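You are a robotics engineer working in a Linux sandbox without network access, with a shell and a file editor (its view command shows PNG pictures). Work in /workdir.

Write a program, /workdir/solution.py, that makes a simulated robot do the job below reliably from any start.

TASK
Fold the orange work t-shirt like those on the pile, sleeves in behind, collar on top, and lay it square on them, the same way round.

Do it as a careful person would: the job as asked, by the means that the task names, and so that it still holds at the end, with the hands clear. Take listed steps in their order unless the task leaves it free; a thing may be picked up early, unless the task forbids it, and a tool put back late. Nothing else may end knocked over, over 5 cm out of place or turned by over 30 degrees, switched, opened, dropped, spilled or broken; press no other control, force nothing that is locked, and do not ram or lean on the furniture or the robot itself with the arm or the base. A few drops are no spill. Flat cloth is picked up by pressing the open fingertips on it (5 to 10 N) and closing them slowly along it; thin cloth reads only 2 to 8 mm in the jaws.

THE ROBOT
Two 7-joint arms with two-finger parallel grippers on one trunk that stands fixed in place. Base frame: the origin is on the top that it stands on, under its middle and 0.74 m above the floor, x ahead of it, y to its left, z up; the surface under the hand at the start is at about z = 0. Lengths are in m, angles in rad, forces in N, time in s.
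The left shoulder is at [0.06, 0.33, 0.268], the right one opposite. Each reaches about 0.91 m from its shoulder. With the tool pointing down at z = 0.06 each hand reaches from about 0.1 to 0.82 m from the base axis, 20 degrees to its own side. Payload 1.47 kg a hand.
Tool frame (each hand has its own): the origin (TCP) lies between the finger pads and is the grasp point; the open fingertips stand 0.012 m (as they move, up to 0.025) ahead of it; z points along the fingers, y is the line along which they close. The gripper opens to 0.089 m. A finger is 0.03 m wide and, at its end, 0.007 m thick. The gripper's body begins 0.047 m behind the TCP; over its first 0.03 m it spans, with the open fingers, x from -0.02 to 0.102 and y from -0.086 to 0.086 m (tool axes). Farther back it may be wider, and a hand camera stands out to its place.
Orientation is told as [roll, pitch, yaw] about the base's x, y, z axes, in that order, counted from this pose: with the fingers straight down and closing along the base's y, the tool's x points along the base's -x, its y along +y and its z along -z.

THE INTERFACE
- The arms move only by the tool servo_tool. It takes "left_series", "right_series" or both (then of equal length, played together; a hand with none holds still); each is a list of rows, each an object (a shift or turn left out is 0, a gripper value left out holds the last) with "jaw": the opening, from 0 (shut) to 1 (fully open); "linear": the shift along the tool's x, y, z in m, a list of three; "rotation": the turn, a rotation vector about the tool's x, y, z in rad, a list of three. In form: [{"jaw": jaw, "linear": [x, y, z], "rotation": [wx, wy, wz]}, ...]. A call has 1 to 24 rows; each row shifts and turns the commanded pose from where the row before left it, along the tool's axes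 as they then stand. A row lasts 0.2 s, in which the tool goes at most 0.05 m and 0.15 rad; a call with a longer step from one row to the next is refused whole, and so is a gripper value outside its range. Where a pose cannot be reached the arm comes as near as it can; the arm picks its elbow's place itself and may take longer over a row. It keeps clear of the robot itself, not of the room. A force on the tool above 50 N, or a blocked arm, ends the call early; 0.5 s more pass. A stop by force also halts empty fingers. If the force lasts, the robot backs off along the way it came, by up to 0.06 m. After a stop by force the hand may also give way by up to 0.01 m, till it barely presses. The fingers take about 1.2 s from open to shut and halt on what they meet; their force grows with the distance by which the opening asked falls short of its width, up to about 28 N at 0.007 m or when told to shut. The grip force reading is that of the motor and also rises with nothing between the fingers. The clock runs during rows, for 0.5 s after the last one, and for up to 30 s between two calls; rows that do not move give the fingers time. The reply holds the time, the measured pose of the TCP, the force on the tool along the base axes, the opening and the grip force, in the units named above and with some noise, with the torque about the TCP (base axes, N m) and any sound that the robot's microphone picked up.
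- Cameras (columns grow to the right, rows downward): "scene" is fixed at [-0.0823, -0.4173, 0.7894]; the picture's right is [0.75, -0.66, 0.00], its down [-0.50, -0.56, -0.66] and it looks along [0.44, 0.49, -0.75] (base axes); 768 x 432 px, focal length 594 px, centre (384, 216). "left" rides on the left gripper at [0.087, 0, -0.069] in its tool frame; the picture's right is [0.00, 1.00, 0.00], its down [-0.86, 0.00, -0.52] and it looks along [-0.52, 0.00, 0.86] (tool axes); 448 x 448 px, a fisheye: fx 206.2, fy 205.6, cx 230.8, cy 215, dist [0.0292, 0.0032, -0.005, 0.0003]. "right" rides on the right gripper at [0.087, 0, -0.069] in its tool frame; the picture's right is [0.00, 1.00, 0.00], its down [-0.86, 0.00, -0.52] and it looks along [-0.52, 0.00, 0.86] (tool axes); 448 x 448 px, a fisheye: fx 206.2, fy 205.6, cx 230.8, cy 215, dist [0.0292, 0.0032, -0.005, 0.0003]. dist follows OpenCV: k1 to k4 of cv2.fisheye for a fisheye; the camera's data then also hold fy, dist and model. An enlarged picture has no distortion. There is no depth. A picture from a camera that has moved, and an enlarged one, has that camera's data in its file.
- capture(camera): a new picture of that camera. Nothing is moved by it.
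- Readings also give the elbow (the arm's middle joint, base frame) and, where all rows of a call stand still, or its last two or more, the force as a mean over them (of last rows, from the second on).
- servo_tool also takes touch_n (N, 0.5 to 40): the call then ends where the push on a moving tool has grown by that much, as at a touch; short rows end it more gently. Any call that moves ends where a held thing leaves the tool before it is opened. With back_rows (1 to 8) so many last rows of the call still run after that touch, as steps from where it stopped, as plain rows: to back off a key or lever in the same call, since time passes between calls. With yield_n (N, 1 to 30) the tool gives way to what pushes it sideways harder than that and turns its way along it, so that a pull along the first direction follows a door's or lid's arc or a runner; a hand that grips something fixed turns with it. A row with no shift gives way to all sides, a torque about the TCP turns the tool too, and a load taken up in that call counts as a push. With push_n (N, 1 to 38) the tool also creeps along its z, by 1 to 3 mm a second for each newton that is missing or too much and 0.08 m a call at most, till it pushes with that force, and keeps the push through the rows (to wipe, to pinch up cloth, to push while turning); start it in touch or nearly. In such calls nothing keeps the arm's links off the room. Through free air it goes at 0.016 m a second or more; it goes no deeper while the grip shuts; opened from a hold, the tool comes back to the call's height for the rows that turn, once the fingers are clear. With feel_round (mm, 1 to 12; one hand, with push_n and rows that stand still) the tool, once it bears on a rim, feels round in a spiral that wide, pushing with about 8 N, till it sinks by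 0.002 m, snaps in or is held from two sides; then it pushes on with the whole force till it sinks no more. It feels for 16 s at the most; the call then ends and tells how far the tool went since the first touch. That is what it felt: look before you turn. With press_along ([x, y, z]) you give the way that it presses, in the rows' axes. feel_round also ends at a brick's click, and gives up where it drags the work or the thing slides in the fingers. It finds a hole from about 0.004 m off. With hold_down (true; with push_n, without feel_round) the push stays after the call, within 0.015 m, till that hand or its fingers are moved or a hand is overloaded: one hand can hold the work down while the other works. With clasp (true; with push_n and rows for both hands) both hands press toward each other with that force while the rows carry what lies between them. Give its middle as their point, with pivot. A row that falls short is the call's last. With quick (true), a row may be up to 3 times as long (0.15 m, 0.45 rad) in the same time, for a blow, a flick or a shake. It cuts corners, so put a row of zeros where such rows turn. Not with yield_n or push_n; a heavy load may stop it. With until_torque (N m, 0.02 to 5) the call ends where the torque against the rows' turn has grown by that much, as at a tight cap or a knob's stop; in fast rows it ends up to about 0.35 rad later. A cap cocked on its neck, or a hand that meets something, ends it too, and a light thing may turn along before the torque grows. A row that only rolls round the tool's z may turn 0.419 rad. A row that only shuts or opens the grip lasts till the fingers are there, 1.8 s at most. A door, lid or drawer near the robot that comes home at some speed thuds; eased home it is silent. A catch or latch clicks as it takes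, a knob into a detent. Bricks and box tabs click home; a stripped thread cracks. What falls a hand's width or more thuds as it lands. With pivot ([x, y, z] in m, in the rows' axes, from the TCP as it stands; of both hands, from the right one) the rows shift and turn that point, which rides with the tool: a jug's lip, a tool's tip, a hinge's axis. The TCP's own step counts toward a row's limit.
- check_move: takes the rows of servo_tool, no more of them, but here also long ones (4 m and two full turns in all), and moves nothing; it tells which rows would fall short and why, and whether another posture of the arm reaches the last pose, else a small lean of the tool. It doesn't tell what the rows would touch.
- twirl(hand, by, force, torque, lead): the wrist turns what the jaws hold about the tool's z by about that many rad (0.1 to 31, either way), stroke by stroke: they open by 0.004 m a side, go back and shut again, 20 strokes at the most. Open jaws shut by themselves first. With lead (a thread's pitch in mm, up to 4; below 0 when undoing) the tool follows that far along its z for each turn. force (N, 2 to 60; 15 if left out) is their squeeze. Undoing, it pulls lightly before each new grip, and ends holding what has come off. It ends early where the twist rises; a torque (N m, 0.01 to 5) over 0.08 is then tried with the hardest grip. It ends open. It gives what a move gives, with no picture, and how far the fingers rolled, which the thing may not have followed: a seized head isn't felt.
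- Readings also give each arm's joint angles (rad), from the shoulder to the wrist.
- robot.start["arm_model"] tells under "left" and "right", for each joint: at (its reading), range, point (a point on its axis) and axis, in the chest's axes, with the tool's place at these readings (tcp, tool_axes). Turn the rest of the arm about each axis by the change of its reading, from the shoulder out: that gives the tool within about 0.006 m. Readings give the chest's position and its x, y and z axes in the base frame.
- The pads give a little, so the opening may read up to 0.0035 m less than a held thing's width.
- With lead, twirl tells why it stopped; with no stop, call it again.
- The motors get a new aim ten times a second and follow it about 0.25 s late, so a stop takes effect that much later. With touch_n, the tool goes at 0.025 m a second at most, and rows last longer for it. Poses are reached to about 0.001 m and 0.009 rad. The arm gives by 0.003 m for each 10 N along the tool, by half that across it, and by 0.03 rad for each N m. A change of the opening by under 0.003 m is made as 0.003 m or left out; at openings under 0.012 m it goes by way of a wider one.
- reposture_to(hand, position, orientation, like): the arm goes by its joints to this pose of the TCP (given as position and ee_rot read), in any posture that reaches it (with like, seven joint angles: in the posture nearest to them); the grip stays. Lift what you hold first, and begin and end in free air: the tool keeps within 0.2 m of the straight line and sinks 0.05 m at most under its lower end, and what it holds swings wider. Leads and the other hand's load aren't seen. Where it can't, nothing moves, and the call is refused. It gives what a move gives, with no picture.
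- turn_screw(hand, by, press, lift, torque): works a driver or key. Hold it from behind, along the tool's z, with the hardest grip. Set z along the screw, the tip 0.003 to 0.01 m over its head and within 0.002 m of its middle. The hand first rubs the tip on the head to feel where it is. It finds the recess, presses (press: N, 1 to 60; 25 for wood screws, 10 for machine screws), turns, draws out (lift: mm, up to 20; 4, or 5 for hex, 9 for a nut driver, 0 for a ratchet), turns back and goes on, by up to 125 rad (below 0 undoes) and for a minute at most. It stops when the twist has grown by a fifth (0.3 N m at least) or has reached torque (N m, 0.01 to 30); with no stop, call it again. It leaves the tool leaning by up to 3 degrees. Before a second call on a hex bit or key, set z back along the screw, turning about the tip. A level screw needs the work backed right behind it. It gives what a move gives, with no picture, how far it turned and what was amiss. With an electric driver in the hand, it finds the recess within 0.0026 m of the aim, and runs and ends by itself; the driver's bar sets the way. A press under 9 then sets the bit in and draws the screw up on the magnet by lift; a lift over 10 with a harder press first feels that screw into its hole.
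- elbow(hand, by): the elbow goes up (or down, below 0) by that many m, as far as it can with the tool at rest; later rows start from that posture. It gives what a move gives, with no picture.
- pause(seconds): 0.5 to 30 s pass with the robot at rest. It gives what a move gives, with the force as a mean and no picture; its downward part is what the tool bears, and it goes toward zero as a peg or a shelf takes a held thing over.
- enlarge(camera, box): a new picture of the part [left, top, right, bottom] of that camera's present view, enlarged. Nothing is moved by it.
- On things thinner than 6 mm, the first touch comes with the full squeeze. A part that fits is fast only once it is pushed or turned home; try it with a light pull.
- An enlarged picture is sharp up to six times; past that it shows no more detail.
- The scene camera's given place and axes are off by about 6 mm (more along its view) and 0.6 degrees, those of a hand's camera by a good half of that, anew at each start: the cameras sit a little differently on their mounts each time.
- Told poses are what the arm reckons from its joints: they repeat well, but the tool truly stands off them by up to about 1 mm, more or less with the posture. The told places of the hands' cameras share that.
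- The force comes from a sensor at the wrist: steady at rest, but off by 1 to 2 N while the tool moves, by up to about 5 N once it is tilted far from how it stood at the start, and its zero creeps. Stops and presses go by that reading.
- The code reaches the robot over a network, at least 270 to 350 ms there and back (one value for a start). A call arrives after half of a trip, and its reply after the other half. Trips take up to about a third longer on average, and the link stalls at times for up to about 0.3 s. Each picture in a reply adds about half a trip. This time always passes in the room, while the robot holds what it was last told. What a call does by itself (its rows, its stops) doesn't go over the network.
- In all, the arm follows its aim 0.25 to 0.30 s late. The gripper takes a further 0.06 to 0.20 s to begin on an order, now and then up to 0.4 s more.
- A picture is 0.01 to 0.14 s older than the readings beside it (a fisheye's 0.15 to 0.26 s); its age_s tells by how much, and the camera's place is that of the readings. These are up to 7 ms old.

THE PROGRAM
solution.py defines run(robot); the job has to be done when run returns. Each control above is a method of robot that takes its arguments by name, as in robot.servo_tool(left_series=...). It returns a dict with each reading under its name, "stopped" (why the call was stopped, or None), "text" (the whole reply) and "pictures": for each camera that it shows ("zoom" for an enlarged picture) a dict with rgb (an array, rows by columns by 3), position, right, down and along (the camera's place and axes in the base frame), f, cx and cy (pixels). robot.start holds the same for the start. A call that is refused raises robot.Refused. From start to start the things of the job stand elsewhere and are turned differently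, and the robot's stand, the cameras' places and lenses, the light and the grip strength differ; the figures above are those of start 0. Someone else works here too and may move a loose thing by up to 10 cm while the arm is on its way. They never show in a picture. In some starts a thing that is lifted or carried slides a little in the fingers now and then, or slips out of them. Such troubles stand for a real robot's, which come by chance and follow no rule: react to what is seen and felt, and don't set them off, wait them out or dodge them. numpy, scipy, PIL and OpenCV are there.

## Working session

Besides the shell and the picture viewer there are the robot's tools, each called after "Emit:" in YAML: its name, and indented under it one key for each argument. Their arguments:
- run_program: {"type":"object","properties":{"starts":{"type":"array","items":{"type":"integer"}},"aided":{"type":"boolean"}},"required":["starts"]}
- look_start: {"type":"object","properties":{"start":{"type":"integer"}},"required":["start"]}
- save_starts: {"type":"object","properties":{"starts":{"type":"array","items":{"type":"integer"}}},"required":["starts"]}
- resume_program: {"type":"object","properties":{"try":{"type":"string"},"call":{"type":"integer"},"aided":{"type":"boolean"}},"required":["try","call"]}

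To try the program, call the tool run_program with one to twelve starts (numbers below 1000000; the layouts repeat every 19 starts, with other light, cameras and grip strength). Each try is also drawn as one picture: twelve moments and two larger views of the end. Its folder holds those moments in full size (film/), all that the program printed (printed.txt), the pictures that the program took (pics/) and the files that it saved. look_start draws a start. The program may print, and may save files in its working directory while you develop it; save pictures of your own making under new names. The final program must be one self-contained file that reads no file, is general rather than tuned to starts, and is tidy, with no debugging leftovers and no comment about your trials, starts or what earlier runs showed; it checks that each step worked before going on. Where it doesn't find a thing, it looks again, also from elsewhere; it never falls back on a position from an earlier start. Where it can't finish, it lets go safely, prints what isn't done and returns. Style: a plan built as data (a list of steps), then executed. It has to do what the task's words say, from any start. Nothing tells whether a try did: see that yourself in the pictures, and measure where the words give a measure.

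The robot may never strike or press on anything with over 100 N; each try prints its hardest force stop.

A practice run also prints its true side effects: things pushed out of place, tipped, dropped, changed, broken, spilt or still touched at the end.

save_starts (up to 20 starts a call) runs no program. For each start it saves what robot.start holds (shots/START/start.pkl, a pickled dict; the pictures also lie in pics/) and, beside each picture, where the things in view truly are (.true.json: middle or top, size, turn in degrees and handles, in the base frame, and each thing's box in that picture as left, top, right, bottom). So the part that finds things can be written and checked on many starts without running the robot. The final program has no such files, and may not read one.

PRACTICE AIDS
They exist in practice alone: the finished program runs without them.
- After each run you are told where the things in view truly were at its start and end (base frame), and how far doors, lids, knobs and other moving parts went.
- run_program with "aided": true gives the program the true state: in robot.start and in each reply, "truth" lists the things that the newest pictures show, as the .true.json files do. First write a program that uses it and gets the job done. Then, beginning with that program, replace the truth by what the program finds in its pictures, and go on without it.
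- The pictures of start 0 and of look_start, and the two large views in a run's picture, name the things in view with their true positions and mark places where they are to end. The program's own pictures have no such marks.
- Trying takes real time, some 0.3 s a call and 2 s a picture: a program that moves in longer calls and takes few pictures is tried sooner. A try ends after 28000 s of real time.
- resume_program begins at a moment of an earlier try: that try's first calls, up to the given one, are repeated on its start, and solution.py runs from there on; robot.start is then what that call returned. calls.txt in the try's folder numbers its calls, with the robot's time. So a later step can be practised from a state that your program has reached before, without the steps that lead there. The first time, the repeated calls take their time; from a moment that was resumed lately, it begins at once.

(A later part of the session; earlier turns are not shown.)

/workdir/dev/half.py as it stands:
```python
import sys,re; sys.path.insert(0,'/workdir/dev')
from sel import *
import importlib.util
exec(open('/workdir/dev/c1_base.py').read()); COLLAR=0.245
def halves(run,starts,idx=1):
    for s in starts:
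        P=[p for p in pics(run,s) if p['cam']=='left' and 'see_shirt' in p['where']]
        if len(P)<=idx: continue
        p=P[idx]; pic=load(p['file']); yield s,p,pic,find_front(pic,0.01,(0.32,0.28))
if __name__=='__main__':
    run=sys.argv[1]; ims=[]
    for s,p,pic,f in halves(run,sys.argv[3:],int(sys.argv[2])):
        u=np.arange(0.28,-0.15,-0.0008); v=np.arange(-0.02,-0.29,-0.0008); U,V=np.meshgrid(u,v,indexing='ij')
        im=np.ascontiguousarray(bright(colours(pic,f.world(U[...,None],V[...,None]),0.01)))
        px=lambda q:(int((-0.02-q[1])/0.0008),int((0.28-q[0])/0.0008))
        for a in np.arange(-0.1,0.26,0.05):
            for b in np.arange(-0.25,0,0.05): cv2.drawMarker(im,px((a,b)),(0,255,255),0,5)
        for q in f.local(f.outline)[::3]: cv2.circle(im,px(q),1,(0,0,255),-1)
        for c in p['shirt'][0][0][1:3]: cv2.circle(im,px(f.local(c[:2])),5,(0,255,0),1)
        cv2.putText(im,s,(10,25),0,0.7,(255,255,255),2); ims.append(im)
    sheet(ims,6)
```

```bash
cd /workdir; ls; ls dev; wc -l dev/c1_base.py dev/c2_job.py dev/dbg.py; cat dev/c1_base.py
```

```text
dev
pics
runs
shots
solution.py
start0
tmp
build.sh
c1_base.py
c2_job.py
dbg.py
e1.py
e2.py
e3.py
e4.py
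e5.py
e6.py
e7.py
e7a.py
e8.py
half.py
heap.py
keys.py
kin.py
last.py
lib0.py
lib1.py
lib2.py
lib3.py
lib4.py
mock.py
mock2.py
mock3.py
mont.py
nth.py
pp.py
sel.py
stack.py
tab.py
tops.py
tpl.py
v15.py
v16.py
v17.py
view.py
vis.py
  322 dev/c1_base.py
  344 dev/c2_job.py
   54 dev/dbg.py
  720 total
"""Fold the orange work t-shirt and lay it square on the pile.

The shirt is spread out face up, folded in half with the hem behind, and then
lowered onto the pile so that both of its sides fold in behind it. That last fold
takes two hands and the left one cannot reach the pile, so the pile is slid over
for it and slid back afterwards.

On a shirt, u runs toward the collar and v to the left of that. Metres and radians.
"""
from dataclasses import dataclass, replace

import cv2
import numpy as np
from scipy import ndimage
from scipy.spatial.transform import Rotation

PI = np.pi
QUARTER = PI / 2


class Trouble(Exception):
    """A step did not work."""


# ---------------------------------------------------------------- plane geometry

def heading(angle):
    return np.array([np.cos(angle), np.sin(angle)])


def angle_of(vector):
    return float(np.arctan2(vector[1], vector[0]))


def left_of(vector):
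    return np.array([-vector[1], vector[0]])


def cross(a, b):
    return a[..., 0] * b[..., 1] - a[..., 1] * b[..., 0]


def distance(a, b):
    return np.linalg.norm(np.subtract(a, b), axis=-1)


def at(xy, z):
    return np.array([xy[0], xy[1], z], float)


def wrap(angle, near, period=2 * PI):
    """The equivalent angle that lies closest to near."""
    return near + (angle - near + period / 2) % period - period / 2


class Frame:
    """A place and a direction on the table, with the outline of what lies there."""

    def __init__(self, origin, angle, outline=None):
        self.origin, self.angle, self.outline = np.array(origin, float), angle, outline
        self.u = heading(angle)
        self.v = left_of(self.u)

    def world(self, u, v):
        return self.origin + u * self.u + v * self.v

    def local(self, points):
        return (np.asarray(points) - self.origin) @ np.stack([self.u, self.v], 1)

    def span(self, axis, offset):
        """Where a line along u (axis 0) or v (axis 1) enters and leaves the outline."""
        points = self.local(self.outline)
        hits = points[np.abs(points[:, 1 - axis] - offset) < 0.004, axis]
        if not len(hits):
            raise Trouble("the shirt's outline is not as it should be")
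        return hits.min(), hits.max()


# ---------------------------------------------------------------- seeing

CELL = 0.002
GRID = np.stack(np.meshgrid(np.arange(0.76, -0.14, -CELL), np.arange(0.8, -1.1, -CELL), indexing="ij"), -1)


def colours(picture, points, height):
    """What a hand camera's picture shows at these table places; black where it doesn't."""
    rays = np.dstack([points, np.full(points.shape[:2], height)]) - picture["position"]
    x, y, z = (rays @ np.asarray(picture[axis]) for axis in ("right", "down", "along"))
    radius = np.hypot(x, y) + 1e-12
    theta = np.arctan2(radius, z)
    bent = theta * (1 + sum(k * theta ** (2 * n + 2) for n, k in enumerate(picture["dist"])))
    column = np.where(theta < 1.1, picture["cx"] + picture["f"] * bent * x / radius, -10)
    row = picture["cy"] + picture["fy"] * bent * y / radius
    return cv2.remap(picture["rgb"], column.astype("f4"), row.astype("f4"), cv2.INTER_CUBIC)


def orange(picture, height, points=GRID):
    """Which of these table places show orange cloth."""
    def warmth(rgb):
        return (rgb[..., 0] - rgb[..., 2]) / (rgb.sum(2) + 15)

    whole = picture["rgb"].astype("f4")
    plain = (whole.sum(2) > 200) & (warmth(whole) < 0.2)
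    cast = np.median(warmth(whole)[plain]) if plain.any() else 0.0
    rgb = cv2.GaussianBlur(colours(picture, points, height).astype("f4"), (0, 0), 0.8)
    return (warmth(rgb) > cast + 0.17) & (rgb[..., 0] > 1.25 * rgb[..., 1])


def morph(mask, operation, size):
    kernel = cv2.getStructuringElement(cv2.MORPH_ELLIPSE, (size, size))
    return cv2.morphologyEx(mask.astype("u1"), operation, kernel) > 0


def regions(mask, least_area):
    labels, count = ndimage.label(mask)
    areas = np.bincount(labels.ravel()) * CELL ** 2
    return [labels == n for n in range(1, count + 1) if areas[n] > least_area]


def patches(mask):
    return regions(ndimage.binary_fill_holes(morph(mask, cv2.MORPH_OPEN, 3)), 0.02)


def outline_of(patch):
    """The patch's edge, anticlockwise, as points one cell apart."""
    contours, _ = cv2.findContours(patch.astype("u1"), cv2.RETR_EXTERNAL, cv2.CHAIN_APPROX_NONE)
    columns, rows = max(contours, key=len)[:, 0].T
    points = ndimage.gaussian_filter1d(GRID[rows, columns], 1.0, axis=0, mode="wrap")
    if cross(points, np.roll(points, -1, 0)).sum() < 0:
        points = points[::-1]
    points = np.vstack([points, points[:1]])
    run = np.r_[0, np.cumsum(distance(points[1:], points[:-1]))]
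    return np.stack([np.interp(np.arange(0, run[-1], CELL), run, points[:, k]) for k in (0, 1)], 1)


def edge_at(outline, index, further=0.0):
    """The point that far along the outline from index, and the way into the cloth there."""
    stretch = outline[(index + round(further / CELL) + np.arange(-8, 9)) % len(outline)]
    return stretch.mean(0), left_of(heading(angle_of(stretch[-1] - stretch[0])))


def corners_of(outline, reach):
    """The outline's sharp outer corners as indices, and its turn over this reach at every point."""
    reach = round(reach / CELL)
    before, after = outline - np.roll(outline, reach, 0), np.roll(outline, -reach, 0) - outline
    turn = np.arctan2(cross(before, after), (before * after).sum(1))
    sharpest = turn == ndimage.maximum_filter1d(turn, 2 * reach + 1, mode="wrap")
    return np.flatnonzero(sharpest & (turn > 1.0)), turn


def find_edge(picture, length):
    """An edge of this length between two square corners of the nearest cloth: (outline, index of its end)."""
    cloths = patches(orange(picture, 0.003))
    if not cloths:
        return None
    outline = outline_of(min(cloths, key=lambda patch: distance(GRID[patch], picture["position"][:2]).min()))
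    corners, turn = corners_of(outline, 0.04)
    corners = corners[turn[corners] > 1.1]
    for start, end in zip(corners, np.roll(corners, -1)):
        if abs((end - start) % len(outline) * CELL - length) < 0.02 + 0.05 * length and abs(turn[end] - QUARTER) < 0.3:
            return outline, end
    return None


def stripes(mask):
    """The shirts' pale chest stripes, each as (region, frame across it)."""
    gaps = morph(morph(mask, cv2.MORPH_CLOSE, 27) & ~mask, cv2.MORPH_OPEN, 7)
    found = []
    for region in regions(gaps, 0.003):
        points = GRID[region]
        spread, axes = np.linalg.eigh(np.cov(points.T))
        width, length = np.sqrt(12 * spread)
        if 0.16 < length < 0.27 and 0.022 < width < 0.06:
            found.append((region, Frame(points.mean(0), angle_of(axes[:, 0]))))
    return found


def find_front(picture, height, near, within=0.2):
    """The shirt front whose stripe is nearest to a place, as a frame on that stripe."""
    mask = orange(picture, height)
    for region, stripe in sorted(stripes(mask), key=lambda s: distance(s[1].origin, near)):
        if distance(stripe.origin, near) > within:
            break
        for patch in patches(mask | morph(region, cv2.MORPH_DILATE, 5)):
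            if patch[region].any():
                outline = outline_of(patch)
                ways = [Frame(stripe.origin, wrap(stripe.angle + turn, 0), outline) for turn in (0, PI)]
                return min(ways, key=lambda front: abs(front.span(0, 0)[1] - COLLAR))
    return None


def share_of_cloth(picture, frame, us, vs, height=0.003):
    """How much of a rectangle in this frame shows orange cloth."""
    u, v = np.meshgrid(np.arange(*us, CELL / 2), np.arange(*vs, CELL / 2))
    return orange(picture, height, frame.world(u[..., None], v[..., None])).mean()


# ---------------------------------------------------------------- moving

HANDS = ("left", "right")
SHOULDERS = {"left": np.array([0.06, 0.33, 0.268]), "right": np.array([0.06, -0.33, 0.268])}
TOOL_DOWN = np.diag([-1.0, 1.0, -1.0])
WIDE = 0.0887
PLUMB = (0.0, 0.0)


@dataclass
class Pose:
    """Yaw counts on past a full turn, as the wrist does. The fingers are swung toward lean."""
    point: tuple
    yaw: float
    opening: float = None
    lean: tuple = None

    def rotation(self):
        swing = Rotation.from_rotvec([self.lean[1], -self.lean[0], 0.0])
        return (swing * Rotation.from_euler("z", self.yaw)).as_matrix() @ TOOL_DOWN

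    def moved(self, shift, **changes):
        return replace(self, point=np.add(self.point, shift), **changes)


def needed_lean(hand, point):
    """The least lean with which the arm is neither stretched nor folded up at this point."""
    x, y, z = np.subtract(point, SHOULDERS[hand])
    radius = np.hypot(x, y)
    lean = np.arange(-0.6, 1.6, 0.01)
    wrist_out = radius - 0.27 * np.sin(lean) - 0.076 * np.cos(lean)
    wrist_up = z + 0.27 * np.cos(lean) - 0.076 * np.sin(lean)
    strain = np.maximum(np.hypot(wrist_out, wrist_up) - 0.615, 0) + np.maximum(0.16 - wrist_out, 0) * (wrist_up < 0.35)
    return lean[np.argmin(strain + 0.006 * np.abs(lean))] * np.array([x, y]) / radius


def touch_height(pose):
    """How high the tool stands when its lowest fingertip meets the table."""
    link = (pose.opening / 2 - 0.009) / 0.055
    finger = 0.025 - 0.055 * (1 - np.sqrt(1 - link ** 2))
    return float(np.abs(pose.rotation()[2]) @ (0.012, pose.opening / 2, finger))


class Arms:
    """Moves the hands through poses in the base frame."""

    def __init__(self, robot):
        self.robot, self.reading = robot, robot.start
        self.pose = {hand: self.measured(hand) for hand in HANDS}
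        self.holding = set()

    def measured(self, hand):
        point = np.array(self.reading[hand + "_position"])
        tool = Rotation.from_euler("xyz", self.reading[hand + "_ee_rot"])
        fingers = tool.apply([0, 0, -1])
        lean = np.arccos(np.clip(-fingers[2], -1, 1)) * heading(angle_of(fingers))
        yaw = angle_of((Rotation.from_rotvec([-lean[1], lean[0], 0]) * tool).apply([1, 0, 0]))
        wrist = self.reading[hand + "_joint angles"][6] * (1 if hand == "left" else -1)
        return Pose(point, wrap(yaw, angle_of(point - SHOULDERS[hand]) + PI + wrist), None, lean)

    def look(self, hand):
        return self.robot.capture(camera=hand)["pictures"][hand]

    def push(self, hand):
        return self.reading[hand + "_force"][2]

    def grips_cloth(self, hand):
        return 0.001 < self.reading[hand + "_width"] < 0.02

    def move(self, ways, step=0.045, **options):
        """Both hands pass their n-th poses together; a hand with fewer stays at its last."""
        here = {hand: self.pose[hand] for hand in ways}
        rows = {hand: [] for hand in ways}
        for n in range(max(map(len, ways.values()))):
            there = {hand: way[min(n, len(way) - 1)] for hand, way in ways.items()}
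            there = {hand: pose if pose.lean is not None else replace(pose, lean=needed_lean(hand, pose.point))
                     for hand, pose in there.items()}
            count = max(self.rows_needed(here[hand], there[hand], step) for hand in ways)
            for hand in ways:
                rows[hand] += [self.between(here[hand], there[hand], k / count) for k in range(1, count + 1)]
            here = there
        total = len(next(iter(rows.values())))
        for part in np.array_split(np.arange(total), -(-total // 24)):
            self.play({hand: [rows[hand][k] for k in part] for hand in ways}, options)
        for hand in ways:
            if distance(self.reading[hand + "_position"], here[hand].point) > 0.02:
                raise Trouble(f"the {hand} hand did not get there")

    @staticmethod
    def between(a, b, share):
        def mix(first, second):
            return np.add(first, share * np.subtract(second, first))
        return Pose(mix(a.point, b.point), mix(a.yaw, b.yaw), b.opening, mix(a.lean, b.lean))

    @classmethod
    def rows_needed(cls, a, b, step):
        turns = Rotation.from_matrix([cls.between(a, b, k / 8).rotation() for k in range(9)])
        fastest = 8 * (turns[:-1].inv() * turns[1:]).magnitude().max()
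        return max(1, int(np.ceil(max(distance(a.point, b.point) / step, fastest / 0.145) - 1e-6)))

    def play(self, poses, options):
        series = {}
        for hand, way in poses.items():
            series[hand + "_series"] = rows = []
            for a, b in zip([self.pose[hand]] + way, way):
                axes = a.rotation().T
                rows.append({"linear": (axes @ np.subtract(b.point, a.point)).tolist(),
                             "rotation": Rotation.from_matrix(axes @ b.rotation()).as_rotvec().tolist()})
                if b.opening is not None:
                    rows[-1]["jaw"] = min(b.opening / WIDE, 1.0)
        self.reading = self.robot.servo_tool(**series, **options)
        for hand, way in poses.items():
            fell_short = self.reading["stopped"] or f"{hand} hand out of reach" in self.reading["text"]
            self.pose[hand] = self.measured(hand) if fell_short else way[-1]
        if self.reading["stopped"]:
            raise Trouble(self.reading["stopped"])
        for hand in self.holding:
            if not self.grips_cloth(hand):
                raise Trouble(f"the {hand} hand lost the shirt")

    def let_go(self, hands, then=None):
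        """Open, lift clear of the cloth, and go on through the poses in then."""
        self.holding -= set(hands)
        ways = {hand: [self.pose[hand].moved((0, 0, rise), opening=0.04) for rise in (0, 0.03, 0.1)] for hand in hands}
        self.move({hand: way + (then or {}).get(hand, []) for hand, way in ways.items()})
```

```bash
cd /workdir; cat dev/c2_job.py
```

```text
# ---------------------------------------------------------------- the shirt and the pile

COLLAR = 0.245              # from the stripe to the top of the collar
SHIRT_LENGTH = 0.651        # both halves of the folded shirt together
HEM_WIDTH, CUFF_WIDTH = 0.49, 0.15
PILE_HALF = (0.186, 0.143)
PILE_TOP = 0.039
PILE_STRIPE = -0.08         # from the pile's middle to its stripe
FOLD_Y = 0.28               # where the shirt is folded in half
DOCK = Frame((0.392, -0.16), 0.08)      # where both hands reach the pile
FARTHEST = 0.65             # no part of a hand goes farther toward the wall
CAMERA_OUT = 0.155          # how far a pushing hand's camera stands out behind it

T = dict(cuff=0.18, vl=0.168, vr=0.135, twist=1.4, touch=0.3, pin=True, hemx=0.425, tilt=0.12, out=0.185, inn=0.10, corner=0.125, sweep=0.7, spine=0.010, path=1, shear=0.005, vend=0.004)


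@dataclass
class Grip:
    """A pinch at inset from a point on the cloth's edge.

    With dip, the fingers' side toward that edge stands lower. While they shut, they travel by sweep.
    """
    edge: np.ndarray
    inward: np.ndarray
    yaw: float
    inset: float = 0.016
    gap: float = 0.04
    dip: tuple = PLUMB
    sweep: tuple = (0.0, 0.0)
    seen: bool = True

    def spot(self):
        return self.edge + self.inset * self.inward

    def pose(self, hand, height):
        across = heading(self.yaw)
        lean = (needed_lean(hand, at(self.spot(), 0.02)) @ across) * across + self.dip
        return Pose(at(self.spot() - 0.024 * np.array(self.dip), height), self.yaw, self.gap, lean)


class Job:
    """What the steps share."""

    def __init__(self, robot):
        self.arms = Arms(robot)
        self.shirt = None
        self.home = self.pile = None
        self.stripe_on_pile = Frame((PILE_STRIPE, 0), 0.0)
        self.stack_top = PILE_TOP - 0.003

    def search(self, hand, views, find, what):
        """Look from one view after another until find sees it."""
        for view in views:
            if view is not None:
                self.arms.move({hand: [view]})
            found = find(self.arms.look(hand))
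            if found is not None:
                return found
        raise Trouble(f"{what} was not found")

    def see_shirt(self, near, height):
        views = [None] + [Pose((x, near[1] + dy, z), PI, WIDE) for x, dy, z in ((0.46, 0, 0.48), (0.42, -0.1, 0.48), (0.42, 0.1, 0.48))]
        self.shirt = self.search("left", views, lambda picture: find_front(picture, height, near), "the shirt's front")
        return self.shirt

    def see_stripe(self, near):
        """The front on top of the pile, seen from above a place near the pile's middle."""
        views = [Pose((min(near[0] + 0.08, 0.45) + dx, near[1] + dy, z), PI, WIDE)
                 for dx, dy, z in ((0, 0, 0.44), (-0.04, 0.1, 0.48), (-0.04, -0.1, 0.44))]
        return self.search("right", views, lambda picture: find_front(picture, self.stack_top, near, 0.28), "the pile")

    def see_pile(self, near):
        front, stripe = self.see_stripe(near), self.stripe_on_pile
        turned = Frame(front.origin, front.angle - stripe.angle)
        self.pile = Frame(turned.world(*-stripe.origin), turned.angle, front.outline)
        return self.pile

    def pinch(self, grips, by_way_of=None):
        """Hover, check the edges from close by, press, shut along the cloth and lift."""
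        arms, hands = self.arms, list(grips)
        arms.move({hand: (by_way_of or {}).get(hand, []) + [grips[hand].pose(hand, z) for z in (0.14, 0.09)] for hand in hands})
        for hand, grip in grips.items():
            if grip.seen:
                across_edge = Frame(grip.edge, angle_of(grip.inward))
                share = share_of_cloth(arms.look(hand), across_edge, (-0.025, 0.025), (-0.008, 0.008))
                if not 0.1 < share < 0.9:
                    raise Trouble("the shirt's edge is no longer where it was")
                grip.edge = grip.edge + (0.5 - share) * 0.05 * grip.inward
        free = {hand: arms.push(hand) for hand in hands}
        down = {hand: grips[hand].pose(hand, touch_height(grips[hand].pose(hand, 0))) for hand in hands}
        arms.move({hand: [down[hand].moved((0, 0, z)) for z in (0.035, 0.018, 0.009, 0.004, 0)] for hand in hands})
        ways = {}
        for hand, grip in grips.items():
            ease = np.clip(0.0003 * (arms.push(hand) - free[hand] - 9), -0.001, 0.005)
            start = down[hand].moved((0, 0, ease))
            ways[hand] = [start.moved(at(share * np.array(grip.sweep), 0), opening=grip.gap * (1 - share)) for share in (0, 0.25, 0.5, 1, 1)]
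            ways[hand] += [ways[hand][-1].moved((0, 0, z)) for z in (0.002, 0.012, 0.03)]
        arms.move(ways)
        for hand in hands:
            if not arms.grips_cloth(hand):
                raise Trouble(f"the {hand} hand caught no cloth")
        arms.holding |= set(hands)

    def carrier(self, stretch=0.0):
        """A function that gives both hands' poses for a place of their middle and a turn from now."""
        held = dict(self.arms.pose)
        middle = np.mean([held[hand].point[:2] for hand in HANDS], 0)

        def poses(*stations):
            ways = {}
            for hand, pose in held.items():
                arm = pose.point[:2] - middle
                length = np.linalg.norm(arm) + stretch
                ways[hand] = [Pose(at(np.add(xy, length * heading(angle_of(arm) + turn)), z), pose.yaw + turn) for xy, z, turn in stations]
            return ways
        return middle, poses

    def shove(self, side, goal):
        """Steer the pile to goal with the open fingers against its side; side is the push's direction on it."""
        pile, arms = self.pile, self.arms
        way, turn = goal.origin - pile.origin, goal.angle - pile.angle
        length = np.linalg.norm(way)
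        share = np.linspace(0, 1, int(np.ceil(length / 0.02)) + 1)
        swerve = np.clip(wrap(angle_of(way) - side - pile.angle - turn / 2, 0), -0.5 * length, 0.5 * length)
        yaws = pile.angle + side + turn * share + 6 * share * (1 - share) * swerve
        ahead = heading(yaws).T
        track = np.vstack([(0, 0), np.cumsum((ahead[1:] + ahead[:-1]) / 2 * length * share[1], 0)])
        track = pile.origin + track + share[:, None] * (way - track[-1])
        behind = PILE_HALF[round(side / QUARTER) % 2] + 0.016
        aside = np.clip(-0.016 * turn / length, -0.035, 0.035)
        if (track[0] - (behind + CAMERA_OUT) * ahead[0])[0] > FARTHEST:
            yaws += PI

        def pose(n, clear=0.0, z=0.0165):
            return Pose(at(track[n] - (behind + clear) * ahead[n] + aside * left_of(ahead[n]), z), yaws[n], WIDE, 0.16 * ahead[n])

        approach = Pose(at(np.clip(pose(0).point[:2], (0.3, -1), (0.45, 1)), 0.27), (arms.pose["right"].yaw + 2 * yaws[0]) / 3, WIDE)
        arms.move({"right": [approach, pose(0, 0.018, 0.14), pose(0, 0.018, 0.07)]})
        arms.move({"right": [pose(0, 0.018, 0.022)]}, touch_n=8)
        arms.move({"right": [pose(0, 0.016), pose(0, 0.006)] + [pose(n) for n in range(len(track))] + [pose(-1), pose(-1, 0.012), pose(-1, 0.025)]})
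        leave = Pose(at(np.clip(pose(-1).point[:2], (0.3, -1), (0.45, 1)), 0.27), (2 * yaws[-1] + PI) / 3, WIDE)
        arms.move({"right": [pose(-1, 0.025, 0.14), leave]})
        self.see_pile(goal.origin)


# ---------------------------------------------------------------- the steps

def spread_out(job):
    """Take the shirt by one shoulder and by the hem below it, let it hang, and draw it out flat."""
    arms = job.arms
    views = [Pose((0.40, 0.0, 0.42), 3.0, WIDE), Pose((0.44, -0.1, 0.46), PI), Pose((0.42, 0.12, 0.46), 2.6)]
    arms.move({"left": views[:1], "right": [Pose((0.38, -0.52, 0.36), PI, WIDE)]})
    outline, cuff = job.search("left", [None] + views[1:], lambda picture: find_edge(picture, CUFF_WIDTH), "the sleeve")
    edge, inward = edge_at(outline, cuff, T["cuff"])
    yaw = wrap(angle_of(inward), PI + 0.3, PI)
    views = [Pose((0.30, 0.17, 0.36), 2.6), Pose((0.30, 0.08, 0.42), 2.6), Pose((0.34, 0.2, 0.44), 2.3)]
    arms.move({"left": views[:1]})
    job.pinch({"right": Grip(edge, inward, yaw, inset=0.018)})
    arms.move({"right": [Pose((0.50, -0.19, 0.16), yaw - 0.4), Pose((0.55, -0.16, 0.34), 2.3)]}, step=0.04)

    outline, corner = job.search("left", [None] + views[1:], lambda picture: find_edge(picture, HEM_WIDTH), "the hem")
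    flap = next((d for d in np.arange(0.10, 0.2, 0.01) if edge_at(outline, corner, -d)[0][1] > -0.17), 0.2)
    edge, inward = edge_at(outline, corner, -flap)
    job.pinch({"left": Grip(edge, inward, wrap(angle_of(inward), 2.7, PI))})

    dv = T["cuff"] - 0.18
    hem_y, shoulder_y = 0.42, -0.166 - 0.4 * dv
    height, higher = 0.68 - flap, flap - 0.036 - 0.92 * dv

    def both(x, z, lean=None):
        return {"left": [Pose((x, hem_y, z), QUARTER, lean=lean)], "right": [Pose((x, shoulder_y, z + higher), QUARTER, lean=lean)]}

    lifted, ahead, far = both(0.36, height + 0.01), both(0.50, height - 0.07), both(0.595, height - 0.16, (0.45, 0.0))
    arms.move({"left": [Pose((0.30, 0.17, 0.22), 2.0), Pose((0.34, hem_y - 0.07, 0.42), QUARTER)] + lifted["left"],
               "right": [Pose((0.45, -0.18, 0.38), 1.9), Pose((0.36, shoulder_y, 0.5), QUARTER)] + lifted["right"]})
    arms.move({"left": ahead["left"] + far["left"] + [Pose((0.141 + flap, hem_y, 0.032), QUARTER)],
               "right": ahead["right"] + far["right"] + [Pose((0.167 + 0.92 * dv, shoulder_y, 0.032), QUARTER)]}, step=0.035)
    arms.let_go(HANDS, {"left": [Pose((0.45, 0.25, 0.30), 2.3), Pose((0.44, 0.04, 0.44), PI)],
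                        "right": [Pose((0.22, -0.24, 0.16), QUARTER)]})
    job.see_shirt((0.38, 0.02), 0.005)


def fold_in_half(job):
    """Hang the shirt from its shoulders, lay the hem half face down, and bring the collar half over it."""
    arms, shirt = job.arms, job.shirt
    points = shirt.local(shirt.outline)
    grips = {}
    for hand, side, v in (("left", 1, T["vl"]), ("right", -1, T["vr"])):
        near_neck = (np.abs(side * points[:, 1] - 0.08) < 0.065) & (points[:, 0] < COLLAR + 0.05)
        collar_tip = np.argmax(np.where(near_neck, points[:, 0], -1))
        edge, _ = edge_at(shirt.outline, collar_tip, side * 1.09 * (v - 0.07))
        grips[hand] = Grip(edge, -shirt.u, wrap(shirt.angle + PI, QUARTER), inset=0.017 + 0.44 * (T["vl"] - v))
    job.pinch(grips)

    line = arms.pose["left"].point - arms.pose["right"].point
    turn = QUARTER - angle_of(line)
    middle, poses = job.carrier(max(0.0, (T["vl"] + T["vr"] - 0.012 - np.linalg.norm(line[:2])) / 2))
    y, hanging = FOLD_Y + (T["vl"] - T["vr"]) / 2, 0.635

    def twisted(ways, *shares):
        ways["right"] = [replace(pose, yaw=pose.yaw + share * T["twist"]) for pose, share in zip(ways["right"], shares)]
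        return ways

    arms.move(twisted(poses((middle + (0.02, 0.12), 0.25, 0.1), ((0.43, 0.12), 0.48, 0.45 * turn),
                            ((0.50, y - 0.05), hanging + 0.03, 0.83 * turn), ((0.58, y), hanging + 0.03, turn)), 0.6, 0.6, T["touch"], T["touch"]), step=0.04)
    arms.move(twisted(poses(((0.56, y), hanging, turn), ((T["hemx"], y), hanging - 0.04, turn), ((0.19, y), 0.345, turn)), T["touch"], T["touch"] + 0.2, 1), step=0.035)
    T["peek"](job, "right")
    arms.move(twisted(poses(((0.43, y), 0.11, turn), ((0.51, y), 0.035, turn)), 1, 0.6), step=0.035)
    arms.let_go(HANDS, {"left": [Pose((0.44, FOLD_Y, 0.44), PI)], "right": [Pose((0.42, -0.15, 0.3), PI)]})
    job.see_shirt((0.32, FOLD_Y), 0.01)


def hem_corner(shirt):
    """Where the hem's right corner shows beside the shoulder of the half-folded shirt, or None."""
    points = shirt.local(shirt.outline[corners_of(shirt.outline, 0.012)[0]])
    points = points[(points[:, 0] > 0.12) & (points[:, 1] < -0.148)]
    return points[np.argmin(points[:, 1])] if len(points) else None


def smooth_hem(job):
    """Hold the hem down on the left and stroke its right corner outward, to draw out any pleat."""
    arms, shirt = job.arms, job.shirt
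    corner = hem_corner(shirt)
    if corner is None or corner[1] < -0.232:
        return
    u, v = corner + (-0.019, 0.008)
    strokes = {"right": (shirt.world(u, v), shirt.world(u, 0.008 - HEM_WIDTH / 2))}
    if T["pin"]:
        strokes["left"] = (shirt.world(0.135, 0.21),) * 2
    yaw = wrap(shirt.angle, PI, PI)
    down = {hand: Grip(start, shirt.u, yaw, 0.0, 0.0).pose(hand, 0) for hand, (start, _) in strokes.items()}
    down = {hand: pose.moved((0, 0, touch_height(pose) + 0.001)) for hand, pose in down.items()}
    arms.move({hand: [pose.moved((0, 0, z)) for z in (0.16, 0.05)] for hand, pose in down.items()})
    free = {hand: arms.push(hand) for hand in down}
    arms.move({hand: [pose.moved((0, 0, z)) for z in (0.018, 0.009, 0.004, 0)] for hand, pose in down.items()})
    T["peek"](job, "right")
    ways = {}
    for hand, (start, end) in strokes.items():
        pose = down[hand].moved((0, 0, np.clip(0.0003 * (arms.push(hand) - free[hand] - 5), -0.0015, 0.005)))
        ways[hand] = [pose] + [pose.moved(at(end - start, z)) for z in (0, 0)]
    arms.move(ways, step=0.015)
    arms.move({hand: [arms.pose[hand].moved((0, 0, z)) for z in (0.01, 0.1)] for hand in ways})
    arms.move({"left": [Pose((0.44, FOLD_Y, 0.44), PI, WIDE)], "right": [Pose((0.42, -0.15, 0.3), PI, WIDE)]})
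    job.see_shirt(shirt.origin, 0.01)


def fetch_pile(job):
    """Slide the pile out from beside the right arm's foot, and then along to the dock."""
    job.see_pile(job.see_pile((0.26, -0.62) if job.pile is None else job.pile.origin).origin)
    job.home = job.home or job.pile
    for _ in range(4):
        pile = job.pile
        if DOCK.origin[1] - pile.origin[1] < 0.03:
            return
        if pile.origin[0] < 0.335:
            angle = np.clip(0, pile.angle - 0.2, pile.angle + 0.2)
            way = heading((pile.angle + angle) / 2)
            job.shove(0, Frame(pile.origin + (0.365 - pile.origin[0]) / way[0] * way, angle))
        else:
            job.shove(QUARTER, DOCK)
    raise Trouble("the pile does not slide as it should")


def fold_onto_pile(job):
    """Hang the shirt from its right fold line, and lower it onto the pile so that both sides turn under."""
    arms, pile = job.arms, job.pile
    shirt = job.see_shirt(job.shirt.origin, 0.01)
    across = np.linspace(-0.1, 0.1, 5)
    slant, spine = np.polyfit(across, [shirt.span(0, v)[0] for v in across], 1)
    hem = 2 * (spine - slant * PILE_HALF[1]) + SHIRT_LENGTH - COLLAR
    if hem_corner(shirt) is not None:
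        hem = shirt.span(0, max(-T["out"], hem_corner(shirt)[1] + 0.01))[1]
    corner = max(-T["corner"], shirt.span(1, spine + 0.02)[0] + 0.015)
    gap = T["out"] - T["inn"]
    yaw = wrap(shirt.angle, PI, PI)
    grips = {"left": Grip(shirt.world(hem - 0.022, -T["out"]), shirt.v, yaw, gap / 2, gap, T["tilt"] * shirt.v, T["sweep"] * gap / 2 * shirt.v, False),
             "right": Grip(shirt.world(spine + slant * corner, corner), shirt.u, yaw, inset=T["spine"] + 0.009)}
    job.pinch(grips, {"left": [Pose((0.46, FOLD_Y - 0.05, 0.3), PI)], "right": [Pose((0.3, 0.0, 0.26), PI)]})

    turn = pile.angle - shirt.angle
    middle, poses = job.carrier(0.002)
    arms.move(poses((middle + (0, 0.03), 0.12, 0)), step=0.03)
    T["peek"](job)
    u, v = shirt.local(middle) - ((COLLAR + spine) / 2, 0)

    def over(across, height, ahead=T["shear"]):
        return pile.world(u + ahead, across), PILE_TOP + height, turn

    arms.move(poses((middle + (0, 0.06), 0.25, 0), (middle + (0, 0.02), 0.52, 0), over(-0.085, 0.53)), step=0.04)
    T["peek"](job, "scene", "left", "right")
    low = [[over(0.04, 0.12, 0), over(-0.03, 0.06, 0)], [over(0.07, 0.115, 0), over(0.025, 0.06, 0)]][T["path"]]
    arms.move(poses(over(-0.055, 0.50), over(0.055, 0.43), over(0.198, 0.32), low[0]), step=0.033)
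    T["peek"](job, "left", "right")
    arms.move(poses(low[1], over(v + T["vend"], 0.039, 0)), step=0.025)
    T["peek"](job, "left", "right")
    arms.let_go(HANDS, {"left": [Pose((0.48, 0.05, 0.3), PI), Pose((0.42, 0.3, 0.36), PI)], "right": [Pose((0.3, -0.3, 0.27), PI)]})
    job.stack_top = PILE_TOP + 0.014
    front = job.see_stripe(pile.origin)
    job.stripe_on_pile = Frame(pile.local(front.origin), front.angle - pile.angle)
    job.pile = Frame(pile.origin, pile.angle, front.outline)


def return_pile(job):
    """Slide the pile back past the right arm's foot, and then to the place where it stood."""
    home = job.home
    for _ in range(6):
        pile = job.pile
        ahead, aside = pile.local(home.origin)
        if aside < -0.1:
            out = max(0.0, (0.29 - home.origin[0]) / home.u[0])
            job.shove(3 * QUARTER, Frame(home.world(out, 0), min(home.angle, 0.12)))
        elif ahead < -0.012:
            job.shove(PI, home)
        elif aside > 0.015:
            job.shove(QUARTER, home)
        elif ahead > 0.015:
            job.shove(0, home)
        elif np.hypot(ahead, aside) < 0.035:
            return
        else:
            job.shove(3 * QUARTER, home)
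    raise Trouble("the pile does not slide as it should")


PLAN = [
    ("spread the shirt out", spread_out),
    ("fold it in half", fold_in_half),
    ("smooth the hem", smooth_hem),
    ("slide the pile over", fetch_pile),
    ("fold the sides in, onto the pile", fold_onto_pile),
    ("slide the pile back", return_pile),
]


def run(robot):
    job = Job(robot)
    for name, step in PLAN:
        try:
            step(job)
        except Trouble as trouble:
            print(f"Not done: {name} ({trouble})")
            return
```

```bash
cd /workdir; cat dev/dbg.py; cat dev/v17.py; cat dev/build.sh; cat dev/view.py; cat dev/sel.py
```

```text
# ================= practice wrapper (not part of the final program)
import time, inspect
LOG = open("log.txt", "w")
def log(*a): print(*a, file=LOG); LOG.flush()
def r3(a): return np.round(np.asarray(a, float), 3).tolist()
class Spy:
    def __init__(s, robot): s.robot, s.start, s.Refused, s.t = robot, robot.start, robot.Refused, time.time(); s.n = {}
    def where(s):
        fs = [f for f in inspect.stack()[2:] if f.function not in ("play", "move", "look", "run", "_run", "<lambda>", "search")]
        return "/".join("%s:%d" % (f.function, f.lineno) for f in fs[:2] if "solution" in f.filename or True)
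    def servo_tool(s, **k):
        r = s.robot.servo_tool(**k)
        log("==", s.where(), "t=%.1f real %.0f" % (r["time"], time.time() - s.t), ("STOPPED " + r["stopped"]) if r["stopped"] else "")
        for h in HANDS:
            if h + "_series" in k: log("   ", h[0], r[h + "_position"], "F", r[h + "_force"], "M", r[h + "_wrist_torque"], "w", r[h + "_width"], r[h + "_grip_force"], "q", np.round(r[h + "_joint angles"], 2).tolist())
        for l in r["text"].split("\n"):
            if "short" in l or "sound" in l: log("NOTE", l)
        return r
    def capture(s, camera):
        r = s.robot.capture(camera=camera); s.n[camera] = s.n.get(camera, -1) + 1
        T_ = r.get("truth", [])
        log("PIC", camera, s.n[camera], s.where(), "|", [(t["centre"], t["yaw"] + 90) for t in T_ if "folded" in t["name"]], "|", [(t["own_corners"], t["neck"], t["top_z"]) for t in T_ if "own_corners" in t])
        return r
    def __getattr__(s, n): return getattr(s.robot, n)
def _wrap(name):
    f = getattr(Job, name)
    def g(self, *a, **k):
        r = f(self, *a, **k); L = r.local(r.outline)
        log("SEEN", name, r3(r.origin), "%.1f deg" % np.degrees(r.angle), "box", r3(L.min(0)), r3(L.max(0))); return r
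    setattr(Job, name, g)
_wrap("see_shirt"); _wrap("see_pile")
_pinch = Job.pinch
def _p(self, grips, *a, **k):
    e = {h: g.edge.copy() for h, g in grips.items()}
    try: return _pinch(self, grips, *a, **k)
    finally: log("PINCH", {h: (r3(g.spot()), "fix %.3f" % ((g.edge - e[h]) @ g.inward), self.shirt and r3(self.shirt.local(g.spot()))) for h, g in grips.items()})
Job.pinch = _p
def _peek(job, *cams):
    for c in cams or ("left", "right"): job.arms.robot.capture(camera=c)
T["peek"] = _peek
_run = run
def run(robot):
    k = np.array(list(robot.start["left_position"][:2]) + list(robot.start["right_position"][:2]))
    v = KEYS[min(KEYS, key=lambda q: np.abs(k - q).sum())]
    T.update(VARIANTS[v % len(VARIANTS)]); print("variant", v, VARIANTS[v % len(VARIANTS)])
    _run(Spy(robot))
def side_views(job):
    p = job.pile
    job.arms.move({"right": [Pose((0.38, -0.4, 0.25), PI, WIDE), Pose(at(p.world(-0.03, -0.26), 0.11), PI, WIDE, (0, 0.5))]})
    _peek(job, "right")
    job.arms.move({"right": [Pose((0.38, -0.4, 0.25), PI, WIDE), Pose((0.38, -0.2, 0.32), PI, WIDE)]})
PLAN.insert([n for n, s in enumerate(PLAN) if s[1] is fold_onto_pile][0] + 1, ("side views", side_views))
B = dict(out=0.175, inn=0.105, corner=0.13)
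VARIANTS = [
 dict(),
 dict(pin=False, **B),
 dict(cuff=0.15, **B),
 dict(cuff=0.15, pin=False),
 dict(cuff=0.13),
 dict(cuff=0.13, twist=0.8, vr=0.15, **B),
 dict(twist=1.8, path=0),
 dict(twist=1.8, cuff=0.15, path=0, **B),
 dict(touch=0.6, **B),
 dict(touch=0.6, cuff=0.15, pin=False),
 dict(touch=0.0, path=0),
 dict(touch=0.0, cuff=0.15, path=0, **B),
]
#!/bin/bash
# build.sh variants.py starts...
cd /workdir; v=$1; shift
(cat dev/c1_base.py dev/c2_job.py dev/dbg.py; python3 dev/keys.py "$@" | head -1; cat dev/$v) > solution.py
import sys,re; sys.path.insert(0,'/workdir/dev')
from half import *
def starts_of(run):
    ds=glob.glob('/workdir/runs/%s_start*'%run)
    def key(d):
        t=open(d+'/printed.txt').read().split() if os.path.exists(d+'/printed.txt') else []
        return (int(t[1]) if t[:1]==['variant'] else 0, int(d.split('start')[-1]))
    return [d.split('start')[-1] for d in sorted(ds,key=key)]
import os
def half_im(p,label,r=0.0016):
    pic=load(p['file']); f=find_front(pic,0.01,(0.32,0.28)) or Frame((0.32,0.28),0)
    u=np.arange(0.28,-0.15,-r); v=np.arange(0.29,-0.29,-r); U,V=np.meshgrid(u,v,indexing='ij')
    im=np.ascontiguousarray(bright(colours(pic,f.world(U[...,None],V[...,None]),0.01)))
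    px=lambda q:(int((0.29-q[1])/r),int((0.28-q[0])/r))
    for a in np.arange(-0.1,0.26,0.1):
        for b in np.arange(-0.25,0.26,0.1): cv2.drawMarker(im,px((a,b)),(0,255,255),0,5)
    for c in (p['shirt'][0][0][:4] if p['shirt'] else []): cv2.circle(im,px(f.local(c[:2])),4,(0,255,0),1)
    cv2.putText(im,label,(10,25),0,0.7,(255,255,255),2); return im
def stacks(run,s):
    """(picture, pile centre, angle) for each look at the finished stack at the dock"""
    out=[]; P=iter(pics(run,s)); pile=None
    for l in open('/workdir/runs/%s_start%s/log.txt'%(run,s)):
        if l.startswith('SEEN see_pile'): pile=(eval(re.search(r'\[.*?\]',l).group()),np.radians(float(re.search(r'(\S+) deg',l).group(1))))
        if l.startswith('PIC'):
            p=next(P,None)
            if p and re.search('see_stripe.*(fold_onto_pile|see_stack|check_stack)',p['where']): out.append((p,)+pile)
    return out
if __name__=='__main__':
    mode,run=sys.argv[1:3]; S=sys.argv[3:] or starts_of(run); ims=[]
    for s in S:
        if mode in('half','halves'):
            P=[p for p in pics(run,s) if p['cam']=='left' and 'see_shirt' in p['where']]
            if len(P)>1: ims+=[half_im(p,s) for p in ((P[1],P[-1]) if mode=='half' else P[1:])]
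        if mode in('stack','stacks'):
            for p,c,a in stacks(run,s)[-1 if mode=='stack' else 0:]:
                im=np.ascontiguousarray(bright(patch(load(p['file']),c,a,0.05,0.26,0.21,0.0011))); cv2.putText(im,s,(20,30),0,0.7,(255,255,255),2); ims.append(im)
    sheet(ims,4)
import sys, glob, re; sys.path.insert(0,'/workdir/dev')
from vis import *
from tpl import patch
def pics(run,s):
    d='/workdir/runs/%s_start%s/'%(run,s); out=[]
    fs={c:sorted(glob.glob(d+'pics/*_%s.png'%c))[1:] for c in ('left','right','scene')}
    for l in open(d+'log.txt'):
        if l.startswith('PIC'):
            h,p,t=l.split('|'); _,c,n,w=h.split()
            if int(n)<len(fs[c]): out.append(dict(cam=c,file=fs[c][int(n)],where=w,pile=eval(p),shirt=eval(t)))
    return out
def sheet(ims,cols):
    H=max(i.shape[0] for i in ims); W=max(i.shape[1] for i in ims)
    ims=[np.pad(i,((0,H-i.shape[0]),(0,W-i.shape[1]),(0,0))) for i in ims]
    while len(ims)%cols: ims.append(ims[0]*0)
    save('/workdir/tmp/o.jpg',np.vstack([np.hstack(ims[i:i+cols]) for i in range(0,len(ims),cols)]))
def bright(im): return np.clip(255*(im/max(np.percentile(im,97),120)*0.9)**0.9,0,255).astype('u1')
if __name__=='__main__':
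    # sel.py mode run cols cam pattern index starts...   mode: raw | pile | top:x0,x1,y0,y1,res
    mode,run,cols,cam,pat,idx=sys.argv[1:7]; ims=[]
    for s in sys.argv[7:]:
        P=[p for p in pics(run,s) if p['cam'] in cam.split(',') and re.search(pat,p['where'])]
        for i in eval(idx+','):
            if not -len(P)<=i<len(P): continue
            p=P[i]; pic=load(p['file'])
            if mode=='raw': im=pic['rgb']
            elif mode=='pile':
                if not p['pile']: continue
                c,a=max(p['pile'],key=lambda t:t[0][2]); im=patch(pic,c,np.radians(a),0.05,0.26,0.21,0.0011)
            else:
                x0,x1,y0,y1,res=eval(mode[4:]); im=grid(ortho(pic,0.005,x0,x1,y0,y1,res),x1,y1,res)
            im=np.ascontiguousarray(bright(im))
            cv2.putText(im,'%s:%s'%(s,p['file'].split('/')[-1][:-4]),(30,30),0,0.6,(255,255,255),2); ims.append(im)
    sheet(ims,int(cols))
```

```bash
cd /workdir; python3 dev/view.py stack 017; cp tmp/o.jpg tmp/o1.jpg; python3 dev/view.py half 017; cp tmp/o.jpg tmp/o2.jpg; ls runs | tail -15; ls runs/017_start5; cat runs/017_start5/printed.txt | head -50
```

```text
016_start6
016_start7
016_start9
017_start10
017_start11
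017_start13
017_start16
017_start17
017_start18
017_start2
017_start3
017_start4
017_start5
017_start7
017_start8
calls.txt
film
film.png
log.txt
pics
printed.txt
solution.py
variant 1 {'pin': False, 'out': 0.175, 'inn': 0.105, 'corner': 0.13}
```

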